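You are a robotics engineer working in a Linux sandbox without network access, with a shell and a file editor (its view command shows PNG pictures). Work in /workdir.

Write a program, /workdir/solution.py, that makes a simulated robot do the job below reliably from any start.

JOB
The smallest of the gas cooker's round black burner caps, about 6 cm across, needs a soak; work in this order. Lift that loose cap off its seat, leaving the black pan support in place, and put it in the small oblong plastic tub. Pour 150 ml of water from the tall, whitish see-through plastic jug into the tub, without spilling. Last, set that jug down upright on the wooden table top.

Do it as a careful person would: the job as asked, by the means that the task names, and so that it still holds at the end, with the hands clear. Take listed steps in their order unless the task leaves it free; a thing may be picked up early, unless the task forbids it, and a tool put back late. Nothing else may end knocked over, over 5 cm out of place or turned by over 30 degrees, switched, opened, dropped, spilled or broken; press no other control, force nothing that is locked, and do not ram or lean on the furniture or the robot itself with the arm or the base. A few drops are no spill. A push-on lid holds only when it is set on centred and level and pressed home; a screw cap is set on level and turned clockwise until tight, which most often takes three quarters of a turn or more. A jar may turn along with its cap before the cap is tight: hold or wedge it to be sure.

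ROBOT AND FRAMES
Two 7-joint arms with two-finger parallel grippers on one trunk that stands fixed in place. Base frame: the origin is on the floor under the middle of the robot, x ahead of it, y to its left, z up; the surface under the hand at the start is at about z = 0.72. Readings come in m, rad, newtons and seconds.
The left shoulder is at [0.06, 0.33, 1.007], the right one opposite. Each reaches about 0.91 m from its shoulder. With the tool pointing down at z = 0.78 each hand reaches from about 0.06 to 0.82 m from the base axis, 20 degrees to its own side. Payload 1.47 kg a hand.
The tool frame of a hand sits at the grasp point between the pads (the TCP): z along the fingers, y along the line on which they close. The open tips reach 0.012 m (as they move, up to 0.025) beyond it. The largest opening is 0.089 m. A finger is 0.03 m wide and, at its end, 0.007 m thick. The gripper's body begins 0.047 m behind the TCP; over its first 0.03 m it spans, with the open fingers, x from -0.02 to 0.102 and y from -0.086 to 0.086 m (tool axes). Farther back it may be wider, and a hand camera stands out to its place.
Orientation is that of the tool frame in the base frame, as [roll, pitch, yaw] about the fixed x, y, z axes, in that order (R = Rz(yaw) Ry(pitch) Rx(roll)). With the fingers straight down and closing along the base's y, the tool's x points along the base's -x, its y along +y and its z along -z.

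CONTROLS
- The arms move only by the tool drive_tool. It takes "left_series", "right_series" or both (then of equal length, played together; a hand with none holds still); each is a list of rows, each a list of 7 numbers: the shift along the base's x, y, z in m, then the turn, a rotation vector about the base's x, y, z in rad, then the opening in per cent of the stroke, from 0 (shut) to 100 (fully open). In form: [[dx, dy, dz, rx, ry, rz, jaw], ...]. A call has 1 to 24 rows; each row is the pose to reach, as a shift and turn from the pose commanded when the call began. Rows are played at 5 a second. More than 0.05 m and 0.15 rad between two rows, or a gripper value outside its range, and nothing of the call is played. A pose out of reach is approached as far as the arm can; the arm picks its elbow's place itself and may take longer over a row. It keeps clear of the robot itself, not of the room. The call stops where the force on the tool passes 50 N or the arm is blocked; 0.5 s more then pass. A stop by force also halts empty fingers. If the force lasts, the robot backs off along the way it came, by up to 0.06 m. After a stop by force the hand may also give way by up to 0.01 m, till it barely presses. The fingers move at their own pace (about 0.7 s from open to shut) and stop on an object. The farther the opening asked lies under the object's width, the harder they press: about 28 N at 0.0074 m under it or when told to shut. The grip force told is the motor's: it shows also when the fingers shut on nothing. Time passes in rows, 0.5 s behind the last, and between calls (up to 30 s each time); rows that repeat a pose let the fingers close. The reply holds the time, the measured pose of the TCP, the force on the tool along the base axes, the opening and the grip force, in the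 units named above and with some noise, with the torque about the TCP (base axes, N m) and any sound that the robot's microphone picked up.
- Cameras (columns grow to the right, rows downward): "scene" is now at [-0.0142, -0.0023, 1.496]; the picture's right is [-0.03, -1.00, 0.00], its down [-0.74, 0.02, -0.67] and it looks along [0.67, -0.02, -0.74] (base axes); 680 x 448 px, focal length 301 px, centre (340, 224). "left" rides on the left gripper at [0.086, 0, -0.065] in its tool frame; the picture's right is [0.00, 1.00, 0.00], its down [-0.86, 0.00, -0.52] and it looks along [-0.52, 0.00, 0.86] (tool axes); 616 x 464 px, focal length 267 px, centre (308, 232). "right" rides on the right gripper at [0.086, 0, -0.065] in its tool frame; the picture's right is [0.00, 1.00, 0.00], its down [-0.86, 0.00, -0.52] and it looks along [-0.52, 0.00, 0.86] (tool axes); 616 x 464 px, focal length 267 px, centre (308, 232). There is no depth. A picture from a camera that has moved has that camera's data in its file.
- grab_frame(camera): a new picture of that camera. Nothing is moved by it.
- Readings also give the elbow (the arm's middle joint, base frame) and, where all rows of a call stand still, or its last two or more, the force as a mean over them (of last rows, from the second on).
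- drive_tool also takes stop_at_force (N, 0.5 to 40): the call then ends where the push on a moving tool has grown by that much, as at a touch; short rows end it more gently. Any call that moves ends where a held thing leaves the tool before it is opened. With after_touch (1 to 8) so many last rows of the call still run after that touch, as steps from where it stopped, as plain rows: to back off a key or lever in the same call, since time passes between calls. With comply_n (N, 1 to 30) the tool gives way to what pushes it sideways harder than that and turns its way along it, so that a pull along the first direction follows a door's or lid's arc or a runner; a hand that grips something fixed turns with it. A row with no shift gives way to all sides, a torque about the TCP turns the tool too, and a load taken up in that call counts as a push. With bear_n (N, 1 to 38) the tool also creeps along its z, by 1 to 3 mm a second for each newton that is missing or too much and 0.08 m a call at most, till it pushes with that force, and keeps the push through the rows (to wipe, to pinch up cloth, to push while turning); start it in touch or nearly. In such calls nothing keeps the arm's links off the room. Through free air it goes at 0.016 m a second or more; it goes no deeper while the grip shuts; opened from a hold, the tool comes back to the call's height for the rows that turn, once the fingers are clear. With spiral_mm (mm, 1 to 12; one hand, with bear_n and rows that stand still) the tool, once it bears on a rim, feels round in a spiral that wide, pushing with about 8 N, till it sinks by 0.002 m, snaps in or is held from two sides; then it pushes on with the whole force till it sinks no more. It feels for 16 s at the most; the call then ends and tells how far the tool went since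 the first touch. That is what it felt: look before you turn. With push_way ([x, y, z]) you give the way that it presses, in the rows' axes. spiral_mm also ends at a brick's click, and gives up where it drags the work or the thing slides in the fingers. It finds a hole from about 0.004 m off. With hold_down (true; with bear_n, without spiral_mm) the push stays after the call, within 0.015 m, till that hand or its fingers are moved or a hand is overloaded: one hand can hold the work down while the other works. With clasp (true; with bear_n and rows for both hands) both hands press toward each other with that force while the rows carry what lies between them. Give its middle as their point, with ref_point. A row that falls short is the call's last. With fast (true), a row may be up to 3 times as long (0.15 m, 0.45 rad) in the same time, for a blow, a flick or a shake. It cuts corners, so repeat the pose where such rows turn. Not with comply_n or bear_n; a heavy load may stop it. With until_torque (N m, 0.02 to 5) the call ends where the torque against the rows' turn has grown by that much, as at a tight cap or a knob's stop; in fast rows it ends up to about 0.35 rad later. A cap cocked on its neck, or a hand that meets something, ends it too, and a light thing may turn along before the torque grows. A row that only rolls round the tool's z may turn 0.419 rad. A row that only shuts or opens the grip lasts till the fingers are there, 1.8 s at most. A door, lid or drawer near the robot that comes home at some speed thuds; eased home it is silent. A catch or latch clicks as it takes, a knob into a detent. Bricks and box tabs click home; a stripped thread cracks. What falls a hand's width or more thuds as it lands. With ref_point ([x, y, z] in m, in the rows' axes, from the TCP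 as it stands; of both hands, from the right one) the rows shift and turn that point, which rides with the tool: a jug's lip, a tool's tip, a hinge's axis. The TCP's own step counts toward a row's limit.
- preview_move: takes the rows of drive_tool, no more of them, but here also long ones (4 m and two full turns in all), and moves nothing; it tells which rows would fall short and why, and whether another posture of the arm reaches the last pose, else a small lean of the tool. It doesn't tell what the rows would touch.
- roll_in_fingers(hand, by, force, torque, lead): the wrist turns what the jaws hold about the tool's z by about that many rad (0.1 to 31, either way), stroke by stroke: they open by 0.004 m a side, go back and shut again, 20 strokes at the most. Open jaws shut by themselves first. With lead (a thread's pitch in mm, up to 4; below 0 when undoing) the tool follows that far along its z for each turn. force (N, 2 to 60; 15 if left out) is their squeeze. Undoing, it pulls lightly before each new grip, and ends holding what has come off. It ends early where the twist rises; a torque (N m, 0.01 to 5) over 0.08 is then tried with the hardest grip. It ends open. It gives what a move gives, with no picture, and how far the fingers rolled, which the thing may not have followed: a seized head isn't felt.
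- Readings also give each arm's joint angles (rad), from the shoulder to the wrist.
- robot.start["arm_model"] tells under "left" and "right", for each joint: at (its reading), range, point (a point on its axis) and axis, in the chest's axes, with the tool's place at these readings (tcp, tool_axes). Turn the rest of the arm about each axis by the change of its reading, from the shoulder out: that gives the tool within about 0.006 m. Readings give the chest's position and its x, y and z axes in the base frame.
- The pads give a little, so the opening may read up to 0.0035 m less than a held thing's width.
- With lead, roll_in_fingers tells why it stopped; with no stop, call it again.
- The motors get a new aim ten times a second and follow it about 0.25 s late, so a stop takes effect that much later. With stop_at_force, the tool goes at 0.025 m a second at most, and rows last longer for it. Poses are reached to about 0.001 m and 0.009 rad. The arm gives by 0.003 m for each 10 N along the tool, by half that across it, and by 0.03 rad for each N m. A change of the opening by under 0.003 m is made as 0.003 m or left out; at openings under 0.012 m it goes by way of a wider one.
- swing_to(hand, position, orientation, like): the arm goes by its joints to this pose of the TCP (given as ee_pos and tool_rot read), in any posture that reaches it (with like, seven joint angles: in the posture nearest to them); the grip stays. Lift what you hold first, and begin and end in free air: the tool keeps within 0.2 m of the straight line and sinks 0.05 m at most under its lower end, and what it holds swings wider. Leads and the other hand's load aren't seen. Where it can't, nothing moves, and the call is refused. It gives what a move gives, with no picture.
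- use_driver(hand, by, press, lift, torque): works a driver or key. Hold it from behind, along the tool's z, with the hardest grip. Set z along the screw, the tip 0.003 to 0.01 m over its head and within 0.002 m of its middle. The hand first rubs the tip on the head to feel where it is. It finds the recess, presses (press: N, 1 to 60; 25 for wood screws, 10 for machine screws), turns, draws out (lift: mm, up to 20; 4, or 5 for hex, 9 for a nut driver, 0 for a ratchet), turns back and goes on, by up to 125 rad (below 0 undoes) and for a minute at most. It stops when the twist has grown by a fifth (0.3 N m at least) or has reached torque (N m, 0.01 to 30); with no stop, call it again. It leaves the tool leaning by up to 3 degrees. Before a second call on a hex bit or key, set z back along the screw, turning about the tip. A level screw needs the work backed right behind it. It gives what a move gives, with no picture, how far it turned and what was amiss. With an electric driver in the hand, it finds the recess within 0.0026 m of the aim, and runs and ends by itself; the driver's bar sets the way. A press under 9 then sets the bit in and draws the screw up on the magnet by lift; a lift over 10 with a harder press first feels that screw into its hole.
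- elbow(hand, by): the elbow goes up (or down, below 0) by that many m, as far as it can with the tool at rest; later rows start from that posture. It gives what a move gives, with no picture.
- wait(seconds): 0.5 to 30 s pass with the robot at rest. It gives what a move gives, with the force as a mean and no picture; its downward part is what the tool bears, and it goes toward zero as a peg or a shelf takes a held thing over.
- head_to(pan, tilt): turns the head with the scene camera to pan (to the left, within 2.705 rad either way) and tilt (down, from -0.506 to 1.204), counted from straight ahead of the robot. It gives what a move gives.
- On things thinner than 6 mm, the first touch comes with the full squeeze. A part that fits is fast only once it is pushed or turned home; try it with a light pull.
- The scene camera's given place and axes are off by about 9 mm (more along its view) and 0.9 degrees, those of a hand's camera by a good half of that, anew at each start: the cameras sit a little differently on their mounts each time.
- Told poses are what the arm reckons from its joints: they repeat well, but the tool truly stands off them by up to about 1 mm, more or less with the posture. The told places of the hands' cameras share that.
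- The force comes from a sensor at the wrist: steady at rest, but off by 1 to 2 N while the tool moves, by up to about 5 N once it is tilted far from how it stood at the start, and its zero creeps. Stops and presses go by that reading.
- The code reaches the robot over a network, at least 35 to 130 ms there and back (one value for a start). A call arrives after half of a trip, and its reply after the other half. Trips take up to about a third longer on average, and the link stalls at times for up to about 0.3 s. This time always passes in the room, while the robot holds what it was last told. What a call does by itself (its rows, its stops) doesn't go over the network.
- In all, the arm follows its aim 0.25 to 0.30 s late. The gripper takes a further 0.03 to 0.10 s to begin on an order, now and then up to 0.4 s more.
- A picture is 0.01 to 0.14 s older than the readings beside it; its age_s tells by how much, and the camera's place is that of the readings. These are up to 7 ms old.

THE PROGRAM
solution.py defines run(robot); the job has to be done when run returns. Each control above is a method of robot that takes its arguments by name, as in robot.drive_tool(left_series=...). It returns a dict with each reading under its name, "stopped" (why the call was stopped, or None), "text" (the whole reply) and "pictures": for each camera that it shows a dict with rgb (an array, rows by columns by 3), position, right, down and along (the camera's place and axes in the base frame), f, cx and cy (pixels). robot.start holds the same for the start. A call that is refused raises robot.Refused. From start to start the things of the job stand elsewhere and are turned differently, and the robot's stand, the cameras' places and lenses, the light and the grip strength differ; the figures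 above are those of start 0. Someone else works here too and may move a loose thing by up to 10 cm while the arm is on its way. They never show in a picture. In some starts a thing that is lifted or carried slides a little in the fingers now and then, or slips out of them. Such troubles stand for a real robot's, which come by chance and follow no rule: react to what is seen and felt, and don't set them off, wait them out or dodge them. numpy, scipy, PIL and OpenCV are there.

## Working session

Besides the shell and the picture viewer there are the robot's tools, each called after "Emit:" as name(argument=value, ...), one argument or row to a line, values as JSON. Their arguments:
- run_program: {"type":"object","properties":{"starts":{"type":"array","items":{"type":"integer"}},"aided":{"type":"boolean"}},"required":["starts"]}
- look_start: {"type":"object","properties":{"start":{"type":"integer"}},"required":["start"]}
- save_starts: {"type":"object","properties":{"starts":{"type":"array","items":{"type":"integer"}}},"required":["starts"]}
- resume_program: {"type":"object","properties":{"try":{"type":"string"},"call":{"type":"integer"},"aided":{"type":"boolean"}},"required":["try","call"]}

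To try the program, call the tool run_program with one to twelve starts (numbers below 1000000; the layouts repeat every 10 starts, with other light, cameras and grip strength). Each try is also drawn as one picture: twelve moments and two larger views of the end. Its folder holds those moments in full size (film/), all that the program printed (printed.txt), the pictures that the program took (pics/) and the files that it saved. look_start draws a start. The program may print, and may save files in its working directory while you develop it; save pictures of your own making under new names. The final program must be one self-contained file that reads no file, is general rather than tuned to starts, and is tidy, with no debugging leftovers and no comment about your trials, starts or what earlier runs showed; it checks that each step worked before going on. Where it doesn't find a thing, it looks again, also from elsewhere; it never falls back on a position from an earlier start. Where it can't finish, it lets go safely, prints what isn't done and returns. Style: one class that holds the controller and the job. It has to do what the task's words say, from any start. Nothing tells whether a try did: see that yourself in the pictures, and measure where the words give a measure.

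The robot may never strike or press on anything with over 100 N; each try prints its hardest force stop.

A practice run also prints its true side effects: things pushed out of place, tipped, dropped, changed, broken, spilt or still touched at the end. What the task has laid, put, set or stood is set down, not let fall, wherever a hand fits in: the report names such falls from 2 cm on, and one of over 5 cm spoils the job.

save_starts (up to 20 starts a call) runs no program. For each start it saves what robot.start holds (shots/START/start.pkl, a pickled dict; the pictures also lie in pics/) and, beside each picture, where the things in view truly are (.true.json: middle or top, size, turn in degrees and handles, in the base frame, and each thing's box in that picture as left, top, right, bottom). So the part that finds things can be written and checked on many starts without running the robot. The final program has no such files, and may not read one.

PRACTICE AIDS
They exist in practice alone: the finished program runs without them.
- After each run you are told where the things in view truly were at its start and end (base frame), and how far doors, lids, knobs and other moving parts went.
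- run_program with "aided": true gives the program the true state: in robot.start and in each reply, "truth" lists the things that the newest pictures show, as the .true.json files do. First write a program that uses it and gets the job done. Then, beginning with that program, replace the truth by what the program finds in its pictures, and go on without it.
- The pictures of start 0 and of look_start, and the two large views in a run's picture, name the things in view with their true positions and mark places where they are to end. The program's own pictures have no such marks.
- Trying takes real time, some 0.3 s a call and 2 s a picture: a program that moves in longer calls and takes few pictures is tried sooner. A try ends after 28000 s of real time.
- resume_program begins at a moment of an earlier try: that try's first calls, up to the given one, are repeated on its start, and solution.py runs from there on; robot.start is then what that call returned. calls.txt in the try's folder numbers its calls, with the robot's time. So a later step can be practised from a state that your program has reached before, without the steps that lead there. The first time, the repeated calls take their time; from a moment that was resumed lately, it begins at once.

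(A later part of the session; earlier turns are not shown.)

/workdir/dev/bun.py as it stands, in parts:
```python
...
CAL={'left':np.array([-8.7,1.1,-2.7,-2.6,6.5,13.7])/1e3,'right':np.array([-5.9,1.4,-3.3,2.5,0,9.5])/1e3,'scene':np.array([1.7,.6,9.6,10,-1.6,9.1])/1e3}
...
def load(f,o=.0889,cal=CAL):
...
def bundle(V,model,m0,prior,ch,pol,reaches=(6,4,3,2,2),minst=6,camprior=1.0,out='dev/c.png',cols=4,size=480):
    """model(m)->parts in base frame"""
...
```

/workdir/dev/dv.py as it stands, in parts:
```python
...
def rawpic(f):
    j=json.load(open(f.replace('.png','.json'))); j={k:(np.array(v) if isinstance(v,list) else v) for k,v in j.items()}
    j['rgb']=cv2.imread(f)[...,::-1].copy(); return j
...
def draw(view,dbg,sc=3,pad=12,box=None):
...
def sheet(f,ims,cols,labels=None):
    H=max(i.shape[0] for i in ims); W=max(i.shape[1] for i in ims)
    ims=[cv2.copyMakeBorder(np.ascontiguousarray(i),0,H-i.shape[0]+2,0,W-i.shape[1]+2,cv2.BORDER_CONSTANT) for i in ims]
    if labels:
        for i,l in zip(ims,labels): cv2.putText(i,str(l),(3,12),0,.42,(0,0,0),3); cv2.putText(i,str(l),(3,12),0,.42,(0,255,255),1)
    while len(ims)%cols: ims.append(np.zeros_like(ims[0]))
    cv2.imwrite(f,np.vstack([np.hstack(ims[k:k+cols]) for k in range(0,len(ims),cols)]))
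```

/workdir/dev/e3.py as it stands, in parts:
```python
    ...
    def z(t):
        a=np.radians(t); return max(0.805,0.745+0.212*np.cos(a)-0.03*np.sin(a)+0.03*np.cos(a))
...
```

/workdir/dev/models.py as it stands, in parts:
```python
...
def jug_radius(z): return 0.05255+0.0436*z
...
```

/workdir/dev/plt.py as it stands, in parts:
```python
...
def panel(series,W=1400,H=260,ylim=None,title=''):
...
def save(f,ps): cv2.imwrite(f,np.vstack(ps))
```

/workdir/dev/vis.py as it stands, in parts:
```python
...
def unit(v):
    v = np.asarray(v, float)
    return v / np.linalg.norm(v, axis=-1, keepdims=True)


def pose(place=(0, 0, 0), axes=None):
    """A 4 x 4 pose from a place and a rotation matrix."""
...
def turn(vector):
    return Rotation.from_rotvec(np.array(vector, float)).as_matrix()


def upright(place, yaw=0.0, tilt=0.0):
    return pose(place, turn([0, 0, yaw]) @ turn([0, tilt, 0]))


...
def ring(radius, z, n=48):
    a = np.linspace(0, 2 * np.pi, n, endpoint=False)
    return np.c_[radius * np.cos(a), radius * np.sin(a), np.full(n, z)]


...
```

View /workdir/dev/c.png

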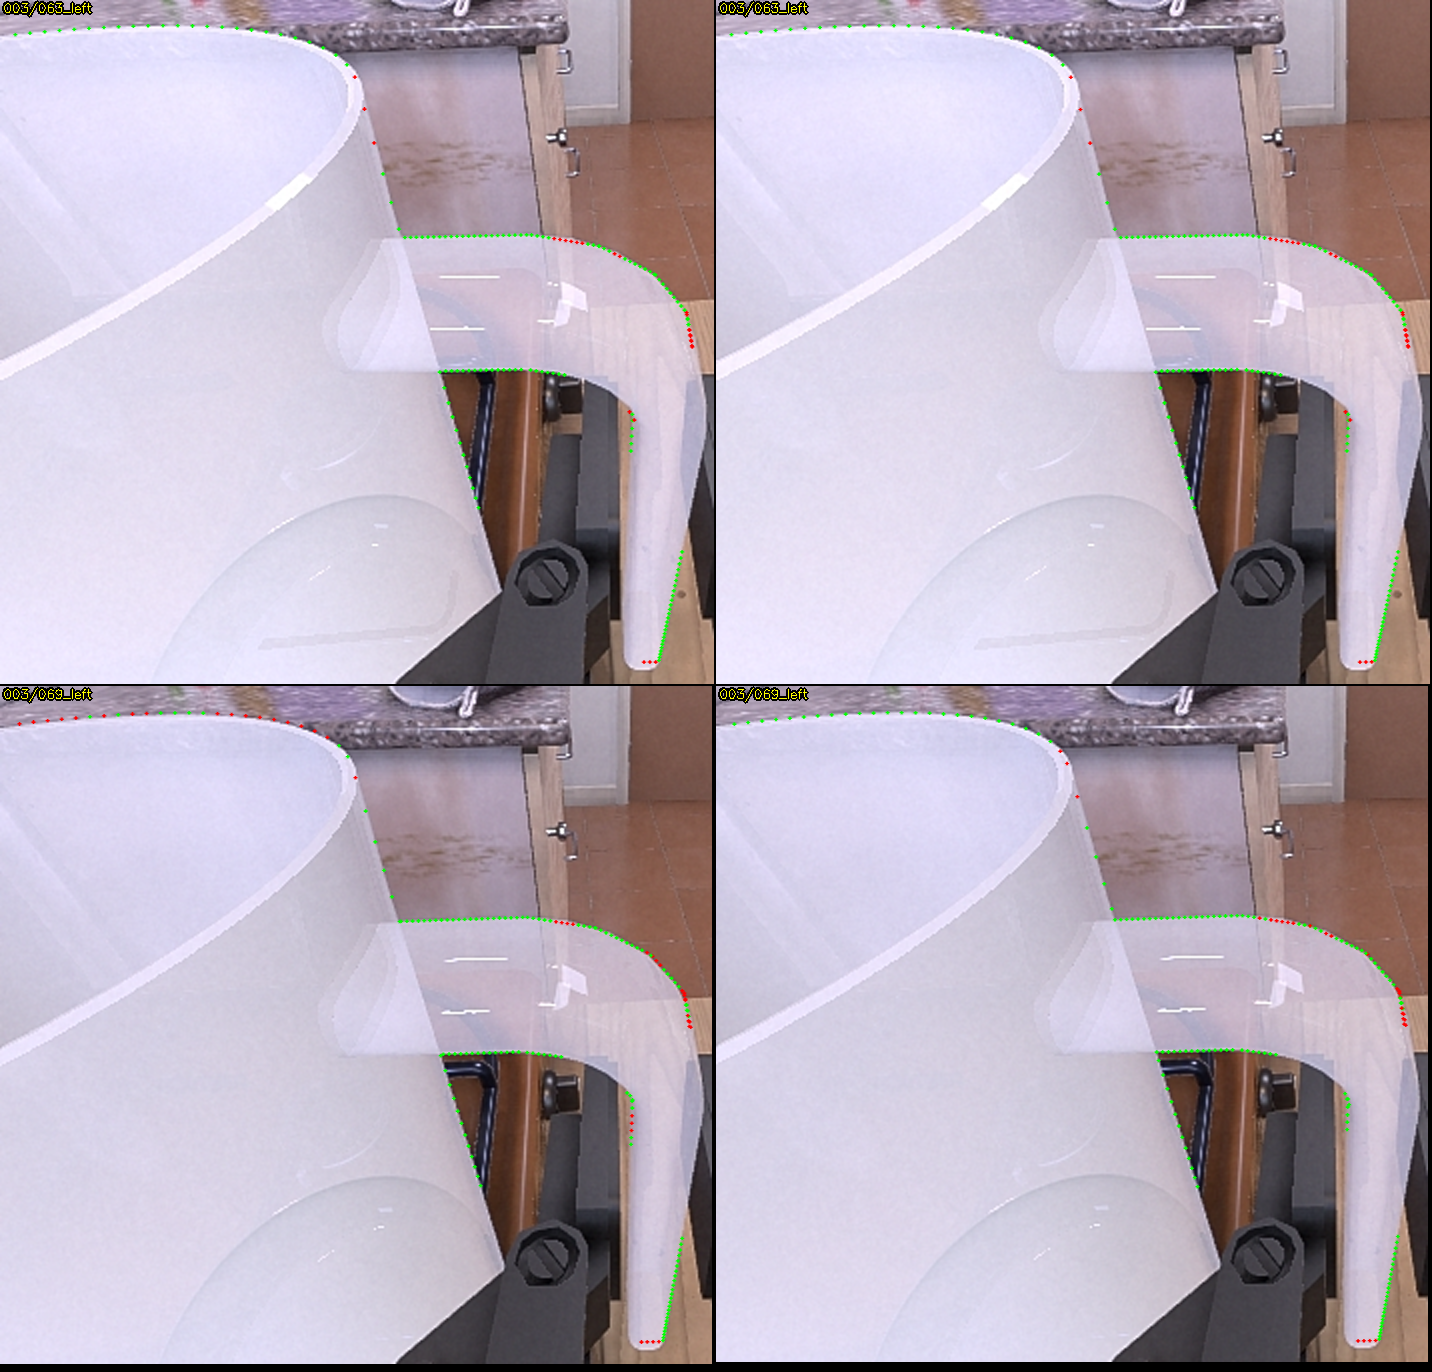

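View /workdir/dev/m.png

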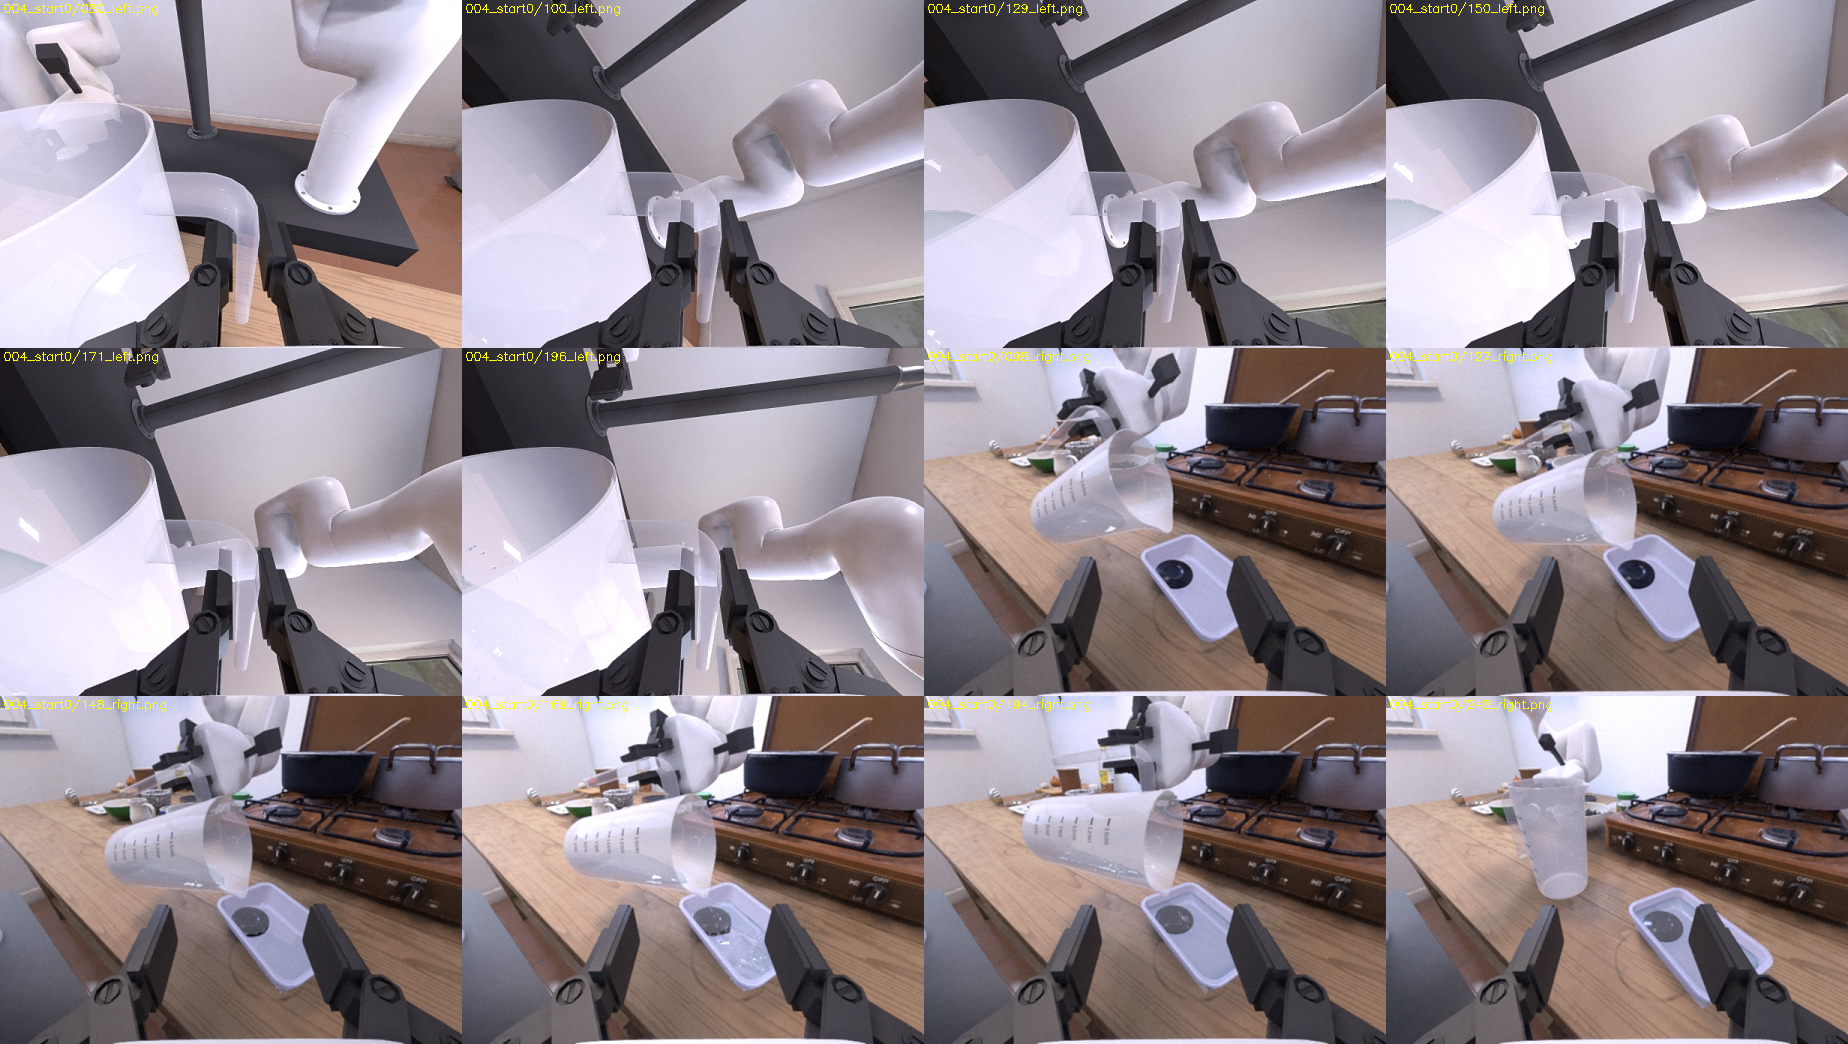

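```bash
cd /workdir && cat dev/plt.py; cat > dev/t_flow.py <<'EOF'
from bun import *; from models import *; import plt
L=pickle.load(open('runs/004_start0/log.pkl','rb'))
Q='runs/004_start0/pics/'
def tool(r): return pose(r['left_ee_pos'],Rotation.from_euler('xyz',r['left_tool_rot']).as_matrix())
b=np.radians(10); z=np.array([0,-np.cos(b),-np.sin(b)]); x=unit(np.array([0,0,1])-z*z[2]); G=pose([-.103,.008,.155],np.c_[x,np.cross(z,x),z])
e=CAL['left']; 
pic=rawpic(Q+'070_left.png'); CT=np.linalg.inv(tool(L[0]))@pose(pic['position'],np.c_[pic['right'],pic['down'],pic['along']])
H=np.linalg.inv(G)@upright([0,0,0],0,np.radians(1.2))
ims=[]
for n in ['080','100','129','150','171','196']:
    v=load(Q+n+'_left.png',.0155); pic=rawpic(Q+n+'_left.png'); T=pose(pic['position'],np.c_[pic['right'],pic['down'],pic['along']])@np.linalg.inv(CT)
    best=None
    for roll in (-6,-3,0,3,6):
        g=T@H@pose([-.1,0,.155])@pose(axes=turn([np.radians(roll),0,0]))@pose([.1,0,-.155]); dbg={}
        P,q,vis=fit([v],JUG,g,[.003,.003,.004,.03,.02,.02],'blue',1,pivot=[-.1,0,.155],dbg=dbg,reaches=(20,14,10,8,6,4,3,2,2))
        if best is None or q>best[0]: best=q,P,dbg
    q,P,dbg=best; Hn=np.linalg.inv(T)@P; GG=np.linalg.inv(Hn)
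    print(n,round(q,2),'tcp in jug',GG[:3,3],'rel',np.degrees(Rotation.from_matrix((G@Hn)[:3,:3]).as_rotvec()),'tilt',np.degrees(np.arccos(P[2,2])),'tool tilt',np.degrees(np.arccos((T@np.linalg.inv(G))[2,2])))
    ims.append(draw(v,dbg,sc=1.5))
sheet('dev/c.png',ims,3)
for r in L:
    if 'left_mean force' in r:
        T=tool(r); t=np.degrees(np.arccos((T@np.linalg.inv(G))[2,2]))
        print('%.1f:%.2f:%.2f'%(r['clock'],t,r['left_mean force'][2]),end='  ')
EOF
python3 dev/t_flow.py
cat > dev/t_cap.py <<'EOF'
from bun import *
R='runs/003_start0/pics/'; Q='runs/002_start0/pics/'
V=[load(R+'003_right.png'),load(R+'010_right.png'),load(R+'013_right.png'),load(R+'015_right.png'),load(R+'029_right.png',.082),load(R+'000_scene.png'),load(R+'000_right.png'),load(Q+'020_right.png'),load(Q+'023_right.png'),load(Q+'025_right.png'),load(R+'059_right.png'),load(Q+'043_scene.png')]
def model(m): return [np.vstack([ring(m[2],m[3]),ring(m[2]-.001,m[4]),ring(.017,.836)])+[m[0],m[1],0]]
m=bundle(V,model,np.array([.701,-.112,.032,.826,.83]),[.003,.003,.002,.003,.003],'red',-1,out='dev/c2.png',size=400)
EOF
python3 dev/t_cap.py
```

```text
import numpy as np, cv2
COL=[(200,80,0),(0,140,255),(0,160,0),(0,0,220),(160,0,160),(0,0,0),(140,140,0),(100,100,255),(90,90,90),(0,200,200)]
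def panel(series,W=1400,H=260,ylim=None,title=''):
    im=np.full((H,W,3),255,np.uint8)
    X=np.concatenate([np.asarray(s[0],float) for s in series]); Y=np.concatenate([np.asarray(s[1],float) for s in series])
    x0,x1=X.min(),X.max(); y0,y1=ylim or (np.nanmin(Y),np.nanmax(Y))
    fx=lambda x:(50+(np.asarray(x)-x0)/(x1-x0)*(W-60)).astype(int); fy=lambda y:(H-18-(np.clip(np.asarray(y),y0,y1)-y0)/(y1-y0)*(H-26)).astype(int)
    def ticks(a,b,n):
        s=10**np.floor(np.log10((b-a)/n)); s*=min([k for k in(1,2,5,10) if (b-a)/(s*k)<=n]); return np.arange(np.ceil(a/s)*s,b+1e-9,s)
    for t in ticks(x0,x1,20): cv2.line(im,(int(fx(t)),0),(int(fx(t)),H-18),(225,)*3); cv2.putText(im,'%g'%round(t,5),(int(fx(t))-10,H-4),0,.4,(0,0,0))
    for t in ticks(y0,y1,10): cv2.line(im,(50,int(fy(t))),(W,int(fy(t))),(225,)*3); cv2.putText(im,'%g'%round(t,5),(2,int(fy(t))+4),0,.4,(0,0,0))
    for k,s in enumerate(series):
        P=np.c_[fx(s[0]),fy(s[1])]; c=COL[k%10]
        if len(s)<3 or '-' in s[2]: cv2.polylines(im,[P.astype(np.int32)],False,c,1,cv2.LINE_AA)
        if len(s)<3 or '.' in s[2]:
            for p in P: cv2.circle(im,tuple(map(int,p)),2,c,-1)
    cv2.putText(im,title,(60,14),0,.5,(0,0,0)); return im
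def save(f,ps): cv2.imwrite(f,np.vstack(ps))
080 0.8 tcp in jug [-0.1018  0.007   0.1578] rel [ 3.7904  1.7634 -3.8659] tilt 4.667879452115528 tool tilt 0.5581635129735424
100 0.79 tcp in jug [-0.1017  0.0075  0.158 ] rel [ 3.0578  1.3628 -3.6121] tilt 61.30769463769645 tool tilt 60.020465192548656
129 0.81 tcp in jug [-0.1017  0.0073  0.1579] rel [ 3.1448  1.1967 -3.5939] tilt 69.14846011631178 tool tilt 68.03070768450745
150 0.82 tcp in jug [-0.1017  0.0071  0.1578] rel [ 3.371   1.0984 -3.5965] tilt 72.744601986717 tool tilt 71.73356426300246
171 0.84 tcp in jug [-0.1018  0.0071  0.1578] rel [ 3.3239  1.1597 -3.7227] tilt 77.1519776329341 tool tilt 76.070956586231
196 0.83 tcp in jug [-0.1017  0.0072  0.1578] rel [ 3.3027  1.1635 -3.5623] tilt 85.20968645122227 tool tilt 84.15518464540648
92.3:2.33:2.94  95.7:16.46:-4.97  98.8:30.01:-4.89  101.7:39.85:-4.83  104.7:50.03:-4.86  107.2:55.12:-4.65  109.7:60.03:-4.63  112.2:61.86:-4.66  114.6:64.05:-4.60  116.1:64.05:-4.61  117.7:64.05:-4.60  120.0:65.07:-4.70  121.5:65.07:-4.71  123.1:65.07:-4.73  125.4:65.94:-4.73  127.0:65.96:-4.69  128.5:65.96:-4.74  130.9:67.03:-4.74  132.4:67.03:-4.79  134.0:67.03:-4.77  136.3:68.05:-4.83  137.9:68.05:-4.84  139.5:68.05:-4.85  142.0:68.97:-4.87  143.5:68.97:-4.84  145.1:68.97:-4.85  147.4:70.11:-4.94  149.0:70.11:-4.92  150.5:70.11:-4.90  152.9:71.01:-4.86  154.4:71.01:-4.88  156.0:71.01:-4.86  158.3:71.71:-4.78  159.9:71.71:-4.76  161.4:71.71:-4.75  164.0:73.37:-4.53  165.5:73.37:-4.38  167.1:73.37:-4.29  169.4:73.91:-4.27  171.0:73.91:-4.21  172.5:73.91:-4.14  174.8:74.90:-4.01  176.4:74.90:-3.91  178.0:74.90:-3.81  180.3:76.14:-3.68  181.9:76.14:-3.60  183.4:76.14:-3.56  185.9:77.07:-3.46  187.5:77.07:-3.37  189.1:77.07:-3.31  191.4:77.66:-3.33  192.9:77.66:-3.27  194.5:77.66:-3.22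  196.8:80.19:-2.85  198.4:80.19:-2.67  199.9:80.19:-2.61  202.4:82.02:-2.44  203.9:82.02:-2.30  205.5:82.02:-2.24  207.8:84.13:-1.96  209.3:84.13:-1.85  210.9:84.13:-1.82  213.5:85.74:-1.66  215.1:85.74:-1.60  216.6:85.80:-1.61  219.0:88.11:-1.50  220.5:88.11:-1.51  222.1:88.11:-1.48  224.4:90.11:-1.46  226.0:90.11:-1.44  227.5:90.11:-1.42  230.0:93.73:-1.48  231.6:93.73:-1.48  233.1:93.73:-1.45  235.7:98.13:-1.65  237.2:98.13:-1.67  238.8:98.13:-1.68  241.3:101.72:-1.50  242.8:101.72:-1.51  244.4:101.72:-1.55  247.6:90.28:-1.55  250.7:80.24:-1.41  253.7:70.03:-1.49  256.7:59.81:-1.41  260.2:40.00:-1.48  263.8:19.91:-1.46  267.3:0.22:-1.62  271.7:1.10:15.04  273.9:1.29:0.54  275.4:1.29:0.17  278.4:1.28:0.08  m [ 700.684  -110.4266   32.5518  828.488   833.3288] 
sd [0.0396 0.0472 0.0374 0.4996 0.4934]
right [ 0.2607 -1.1712 -0.6384 -2.588  -0.2149 -2.5068]
scene [-0.0182 -0.5722 -1.6945  0.8887 -0.5506  0.8512]
```

View /workdir/dev/c2.png

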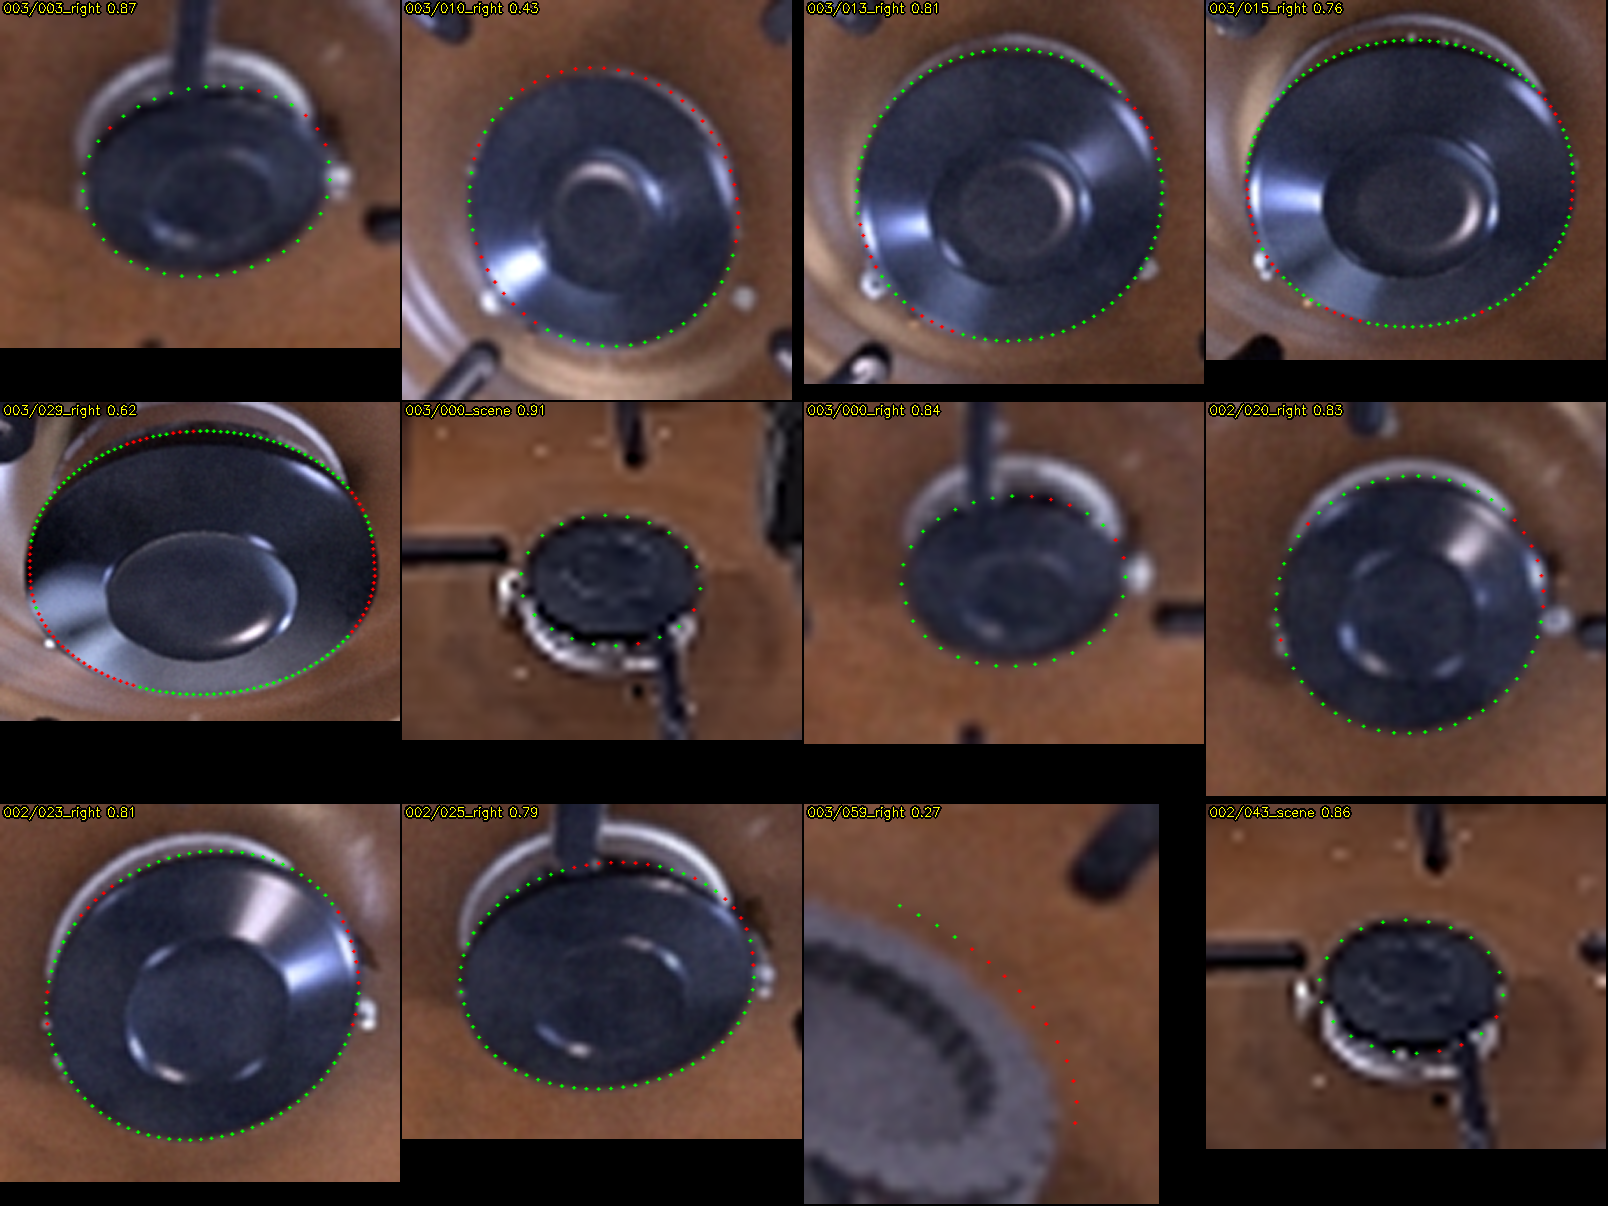

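```bash
cd /workdir && cat > dev/t_flow2.py <<'EOF'
from bun import *; from models import *; import plt
L=pickle.load(open('runs/004_start0/log.pkl','rb'))
def tool(r): return pose(r['left_ee_pos'],Rotation.from_euler('xyz',r['left_tool_rot']).as_matrix())
b=np.radians(10); z=np.array([0,-np.cos(b),-np.sin(b)]); x=unit(np.array([0,0,1])-z*z[2]); G=pose([-.103,.008,.155],np.c_[x,np.cross(z,x),z])
T=[];TH=[];D=[];prev=None
for r in L:
    if r.get('clock') is None: continue
    t=np.degrees(np.arccos((tool(r)@np.linalg.inv(G))[2,2]))+1.1
    if 'left_mean force' in r: D.append((r['clock']-.5,t,-r['left_mean force'][2]))
    elif prev is not None: T+=[prev[0]+.3,r['clock']-.15]; TH+=[prev[1],t]
    prev=(r['clock'],t)
D=np.array(D); D=D[(D[:,0]>108)&(D[:,0]<232)]
zs=np.linspace(.003,.212,200)
def vol(th,crest,wall):
    r=jug_radius(zs)-wall; x=np.clip((crest-(.212-zs)/np.tan(th))/r,-1,1)
    return (r*r*(np.arccos(x)-x*np.sqrt(1-x*x))).mean()*.209*1e6
def sim(V0,crest,k,p,wall=.002):
    ts=np.arange(105,235,.1); th=np.radians(np.interp(ts,T,TH)); V=V0; out=[]
    cs=np.linspace(crest,crest-.03,16)
    tab={}
    for a in th:
        key=round(a,4)
        if key not in tab: tab[key]=[vol(a,c,wall) for c in cs]
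        h=np.interp(V,tab[key],(crest-cs)*np.sin(a)*1000)
        V-=k*h**p*.1; out.append(V)
    return ts,np.array(out)
ps=[]
for p in(1.0,1.5,2,2.5):
    def res(x):
        ts,V=sim(x[0],x[1],np.exp(x[2]),p); e=np.interp(D[:,0],ts,V)*.00981+x[3]-D[:,2]
        dt=np.diff(D[:,0]); return np.r_[np.diff(e)/np.where(dt>2,.07,.02),e.mean()/.05,(x[0]-352)/6]
    r=least_squares(res,[352,.06,np.log(3),1.45],x_scale=[5,.001,.2,.05],diff_step=1e-3); print(p,r.x,np.exp(r.x[2]),r.cost)
    ts,V=sim(r.x[0],r.x[1],np.exp(r.x[2]),p); ps.append(plt.panel([(D[:,0],D[:,2],'.'),(ts,V*.00981+r.x[3],'-')],title=str(p),H=300))
plt.save('dev/p.png',ps)
for th in range(56,90,2): print(th,round(vol(np.radians(th),.06,.002)),end=' | ')
EOF
time python3 dev/t_flow2.py
```

```text
1.0 [354.4848   0.0639   1.3729   1.4559] 3.946593320156392 44.83526756999999
1.5 [355.1424   0.0645   0.5067   1.4421] 1.6597734616438748 43.43243670394408
2 [355.3901   0.0653  -0.542    1.4405] 0.5815565933077158 43.55939633678428
2.5 [355.5052   0.0662  -1.8002   1.4385] 0.16526153278324357 44.070790385685996
56 1097 | 58 1033 | 60 961 | 62 882 | 64 796 | 66 707 | 68 618 | 70 532 | 72 448 | 74 367 | 76 291 | 78 220 | 80 156 | 82 98 | 84 50 | 86 13 | 88 0 | 
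real	0m17.798s
user	0m17.906s
sys	0m0.057s
```

View /workdir/dev/p.png

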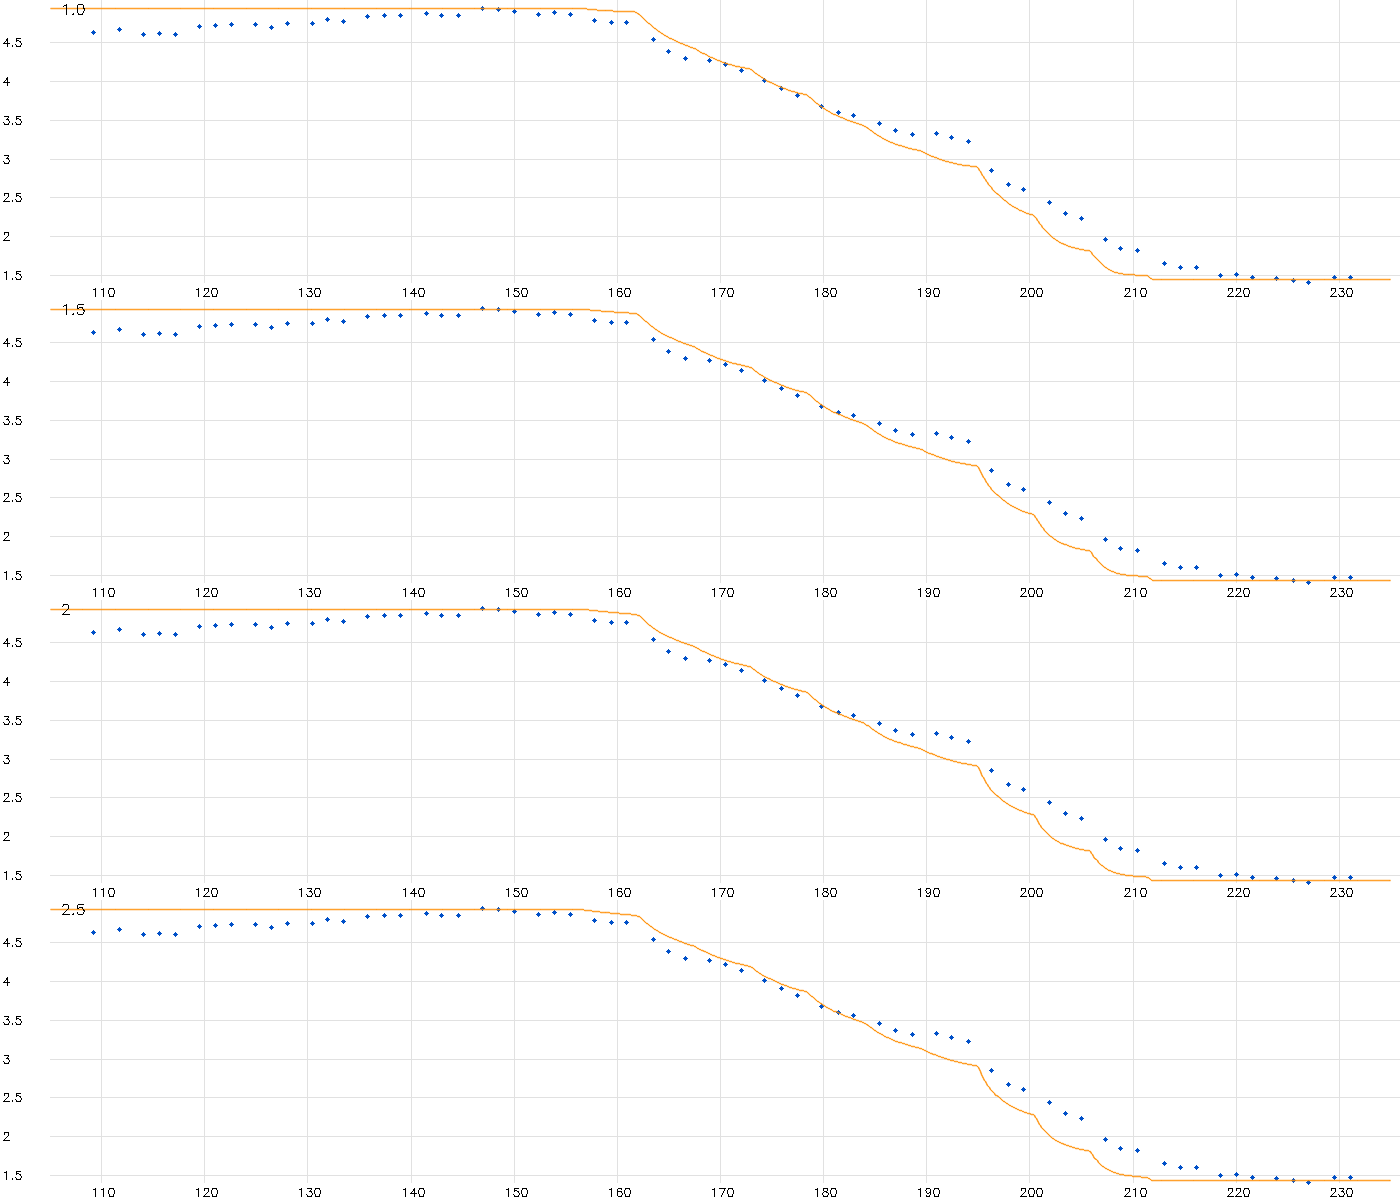

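```bash
cd /workdir && python3 - <<'EOF'
s=open('dev/t_flow2.py').read()
s=s.replace("def vol(th,crest,wall):","def vol(th,crest,wall,cz=.212):").replace("(crest-(.212-zs)/np.tan(th))","(crest-(cz-zs)/np.tan(th))")
s=s.replace("return (r*r*(np.arccos(x)-x*np.sqrt(1-x*x))).mean()*.209*1e6","return (r*r*(np.arccos(x)-x*np.sqrt(1-x*x))*np.clip((cz-zs)/.001+.5,0,1)).mean()*.209*1e6")
s=s.replace("def sim(V0,crest,k,p,wall=.002):","def sim(V0,crest,k,p,cz,wall=.002):").replace("vol(a,c,wall) for","vol(a,c,wall,cz) for")
s=s.replace("np.exp(x[2]),p)","np.exp(x[2]),p,x[4])").replace("np.exp(r.x[2]),p)","np.exp(r.x[2]),p,r.x[4])").replace("[352,.06,np.log(3),1.45],x_scale=[5,.001,.2,.05]","[352,.058,np.log(3),1.45,.19],x_scale=[5,.001,.2,.05,.005]").replace("(1.0,1.5,2,2.5)","(1.0,1.5,2.5)")
open('dev/t_flow2.py','w').write(s)
EOF
time python3 dev/t_flow2.py
```

```text
1.0 [353.1731   0.0581   1.613    1.3984   0.1924] 5.018019232508087 34.54347910071517
1.5 [353.8683   0.0591   0.803    1.3962   0.1939] 2.2322192065075055 35.00099104161791
2.5 [353.865    0.0618  -1.3762   1.4159   0.1974] 0.25254808952458957 36.552237058889254
56 1097 | 58 1033 | 60 961 | 62 882 | 64 796 | 66 707 | 68 618 | 70 532 | 72 448 | 74 367 | 76 291 | 78 220 | 80 156 | 82 98 | 84 50 | 86 13 | 88 0 | 
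real	0m19.213s
user	0m19.240s
sys	0m0.067s
```

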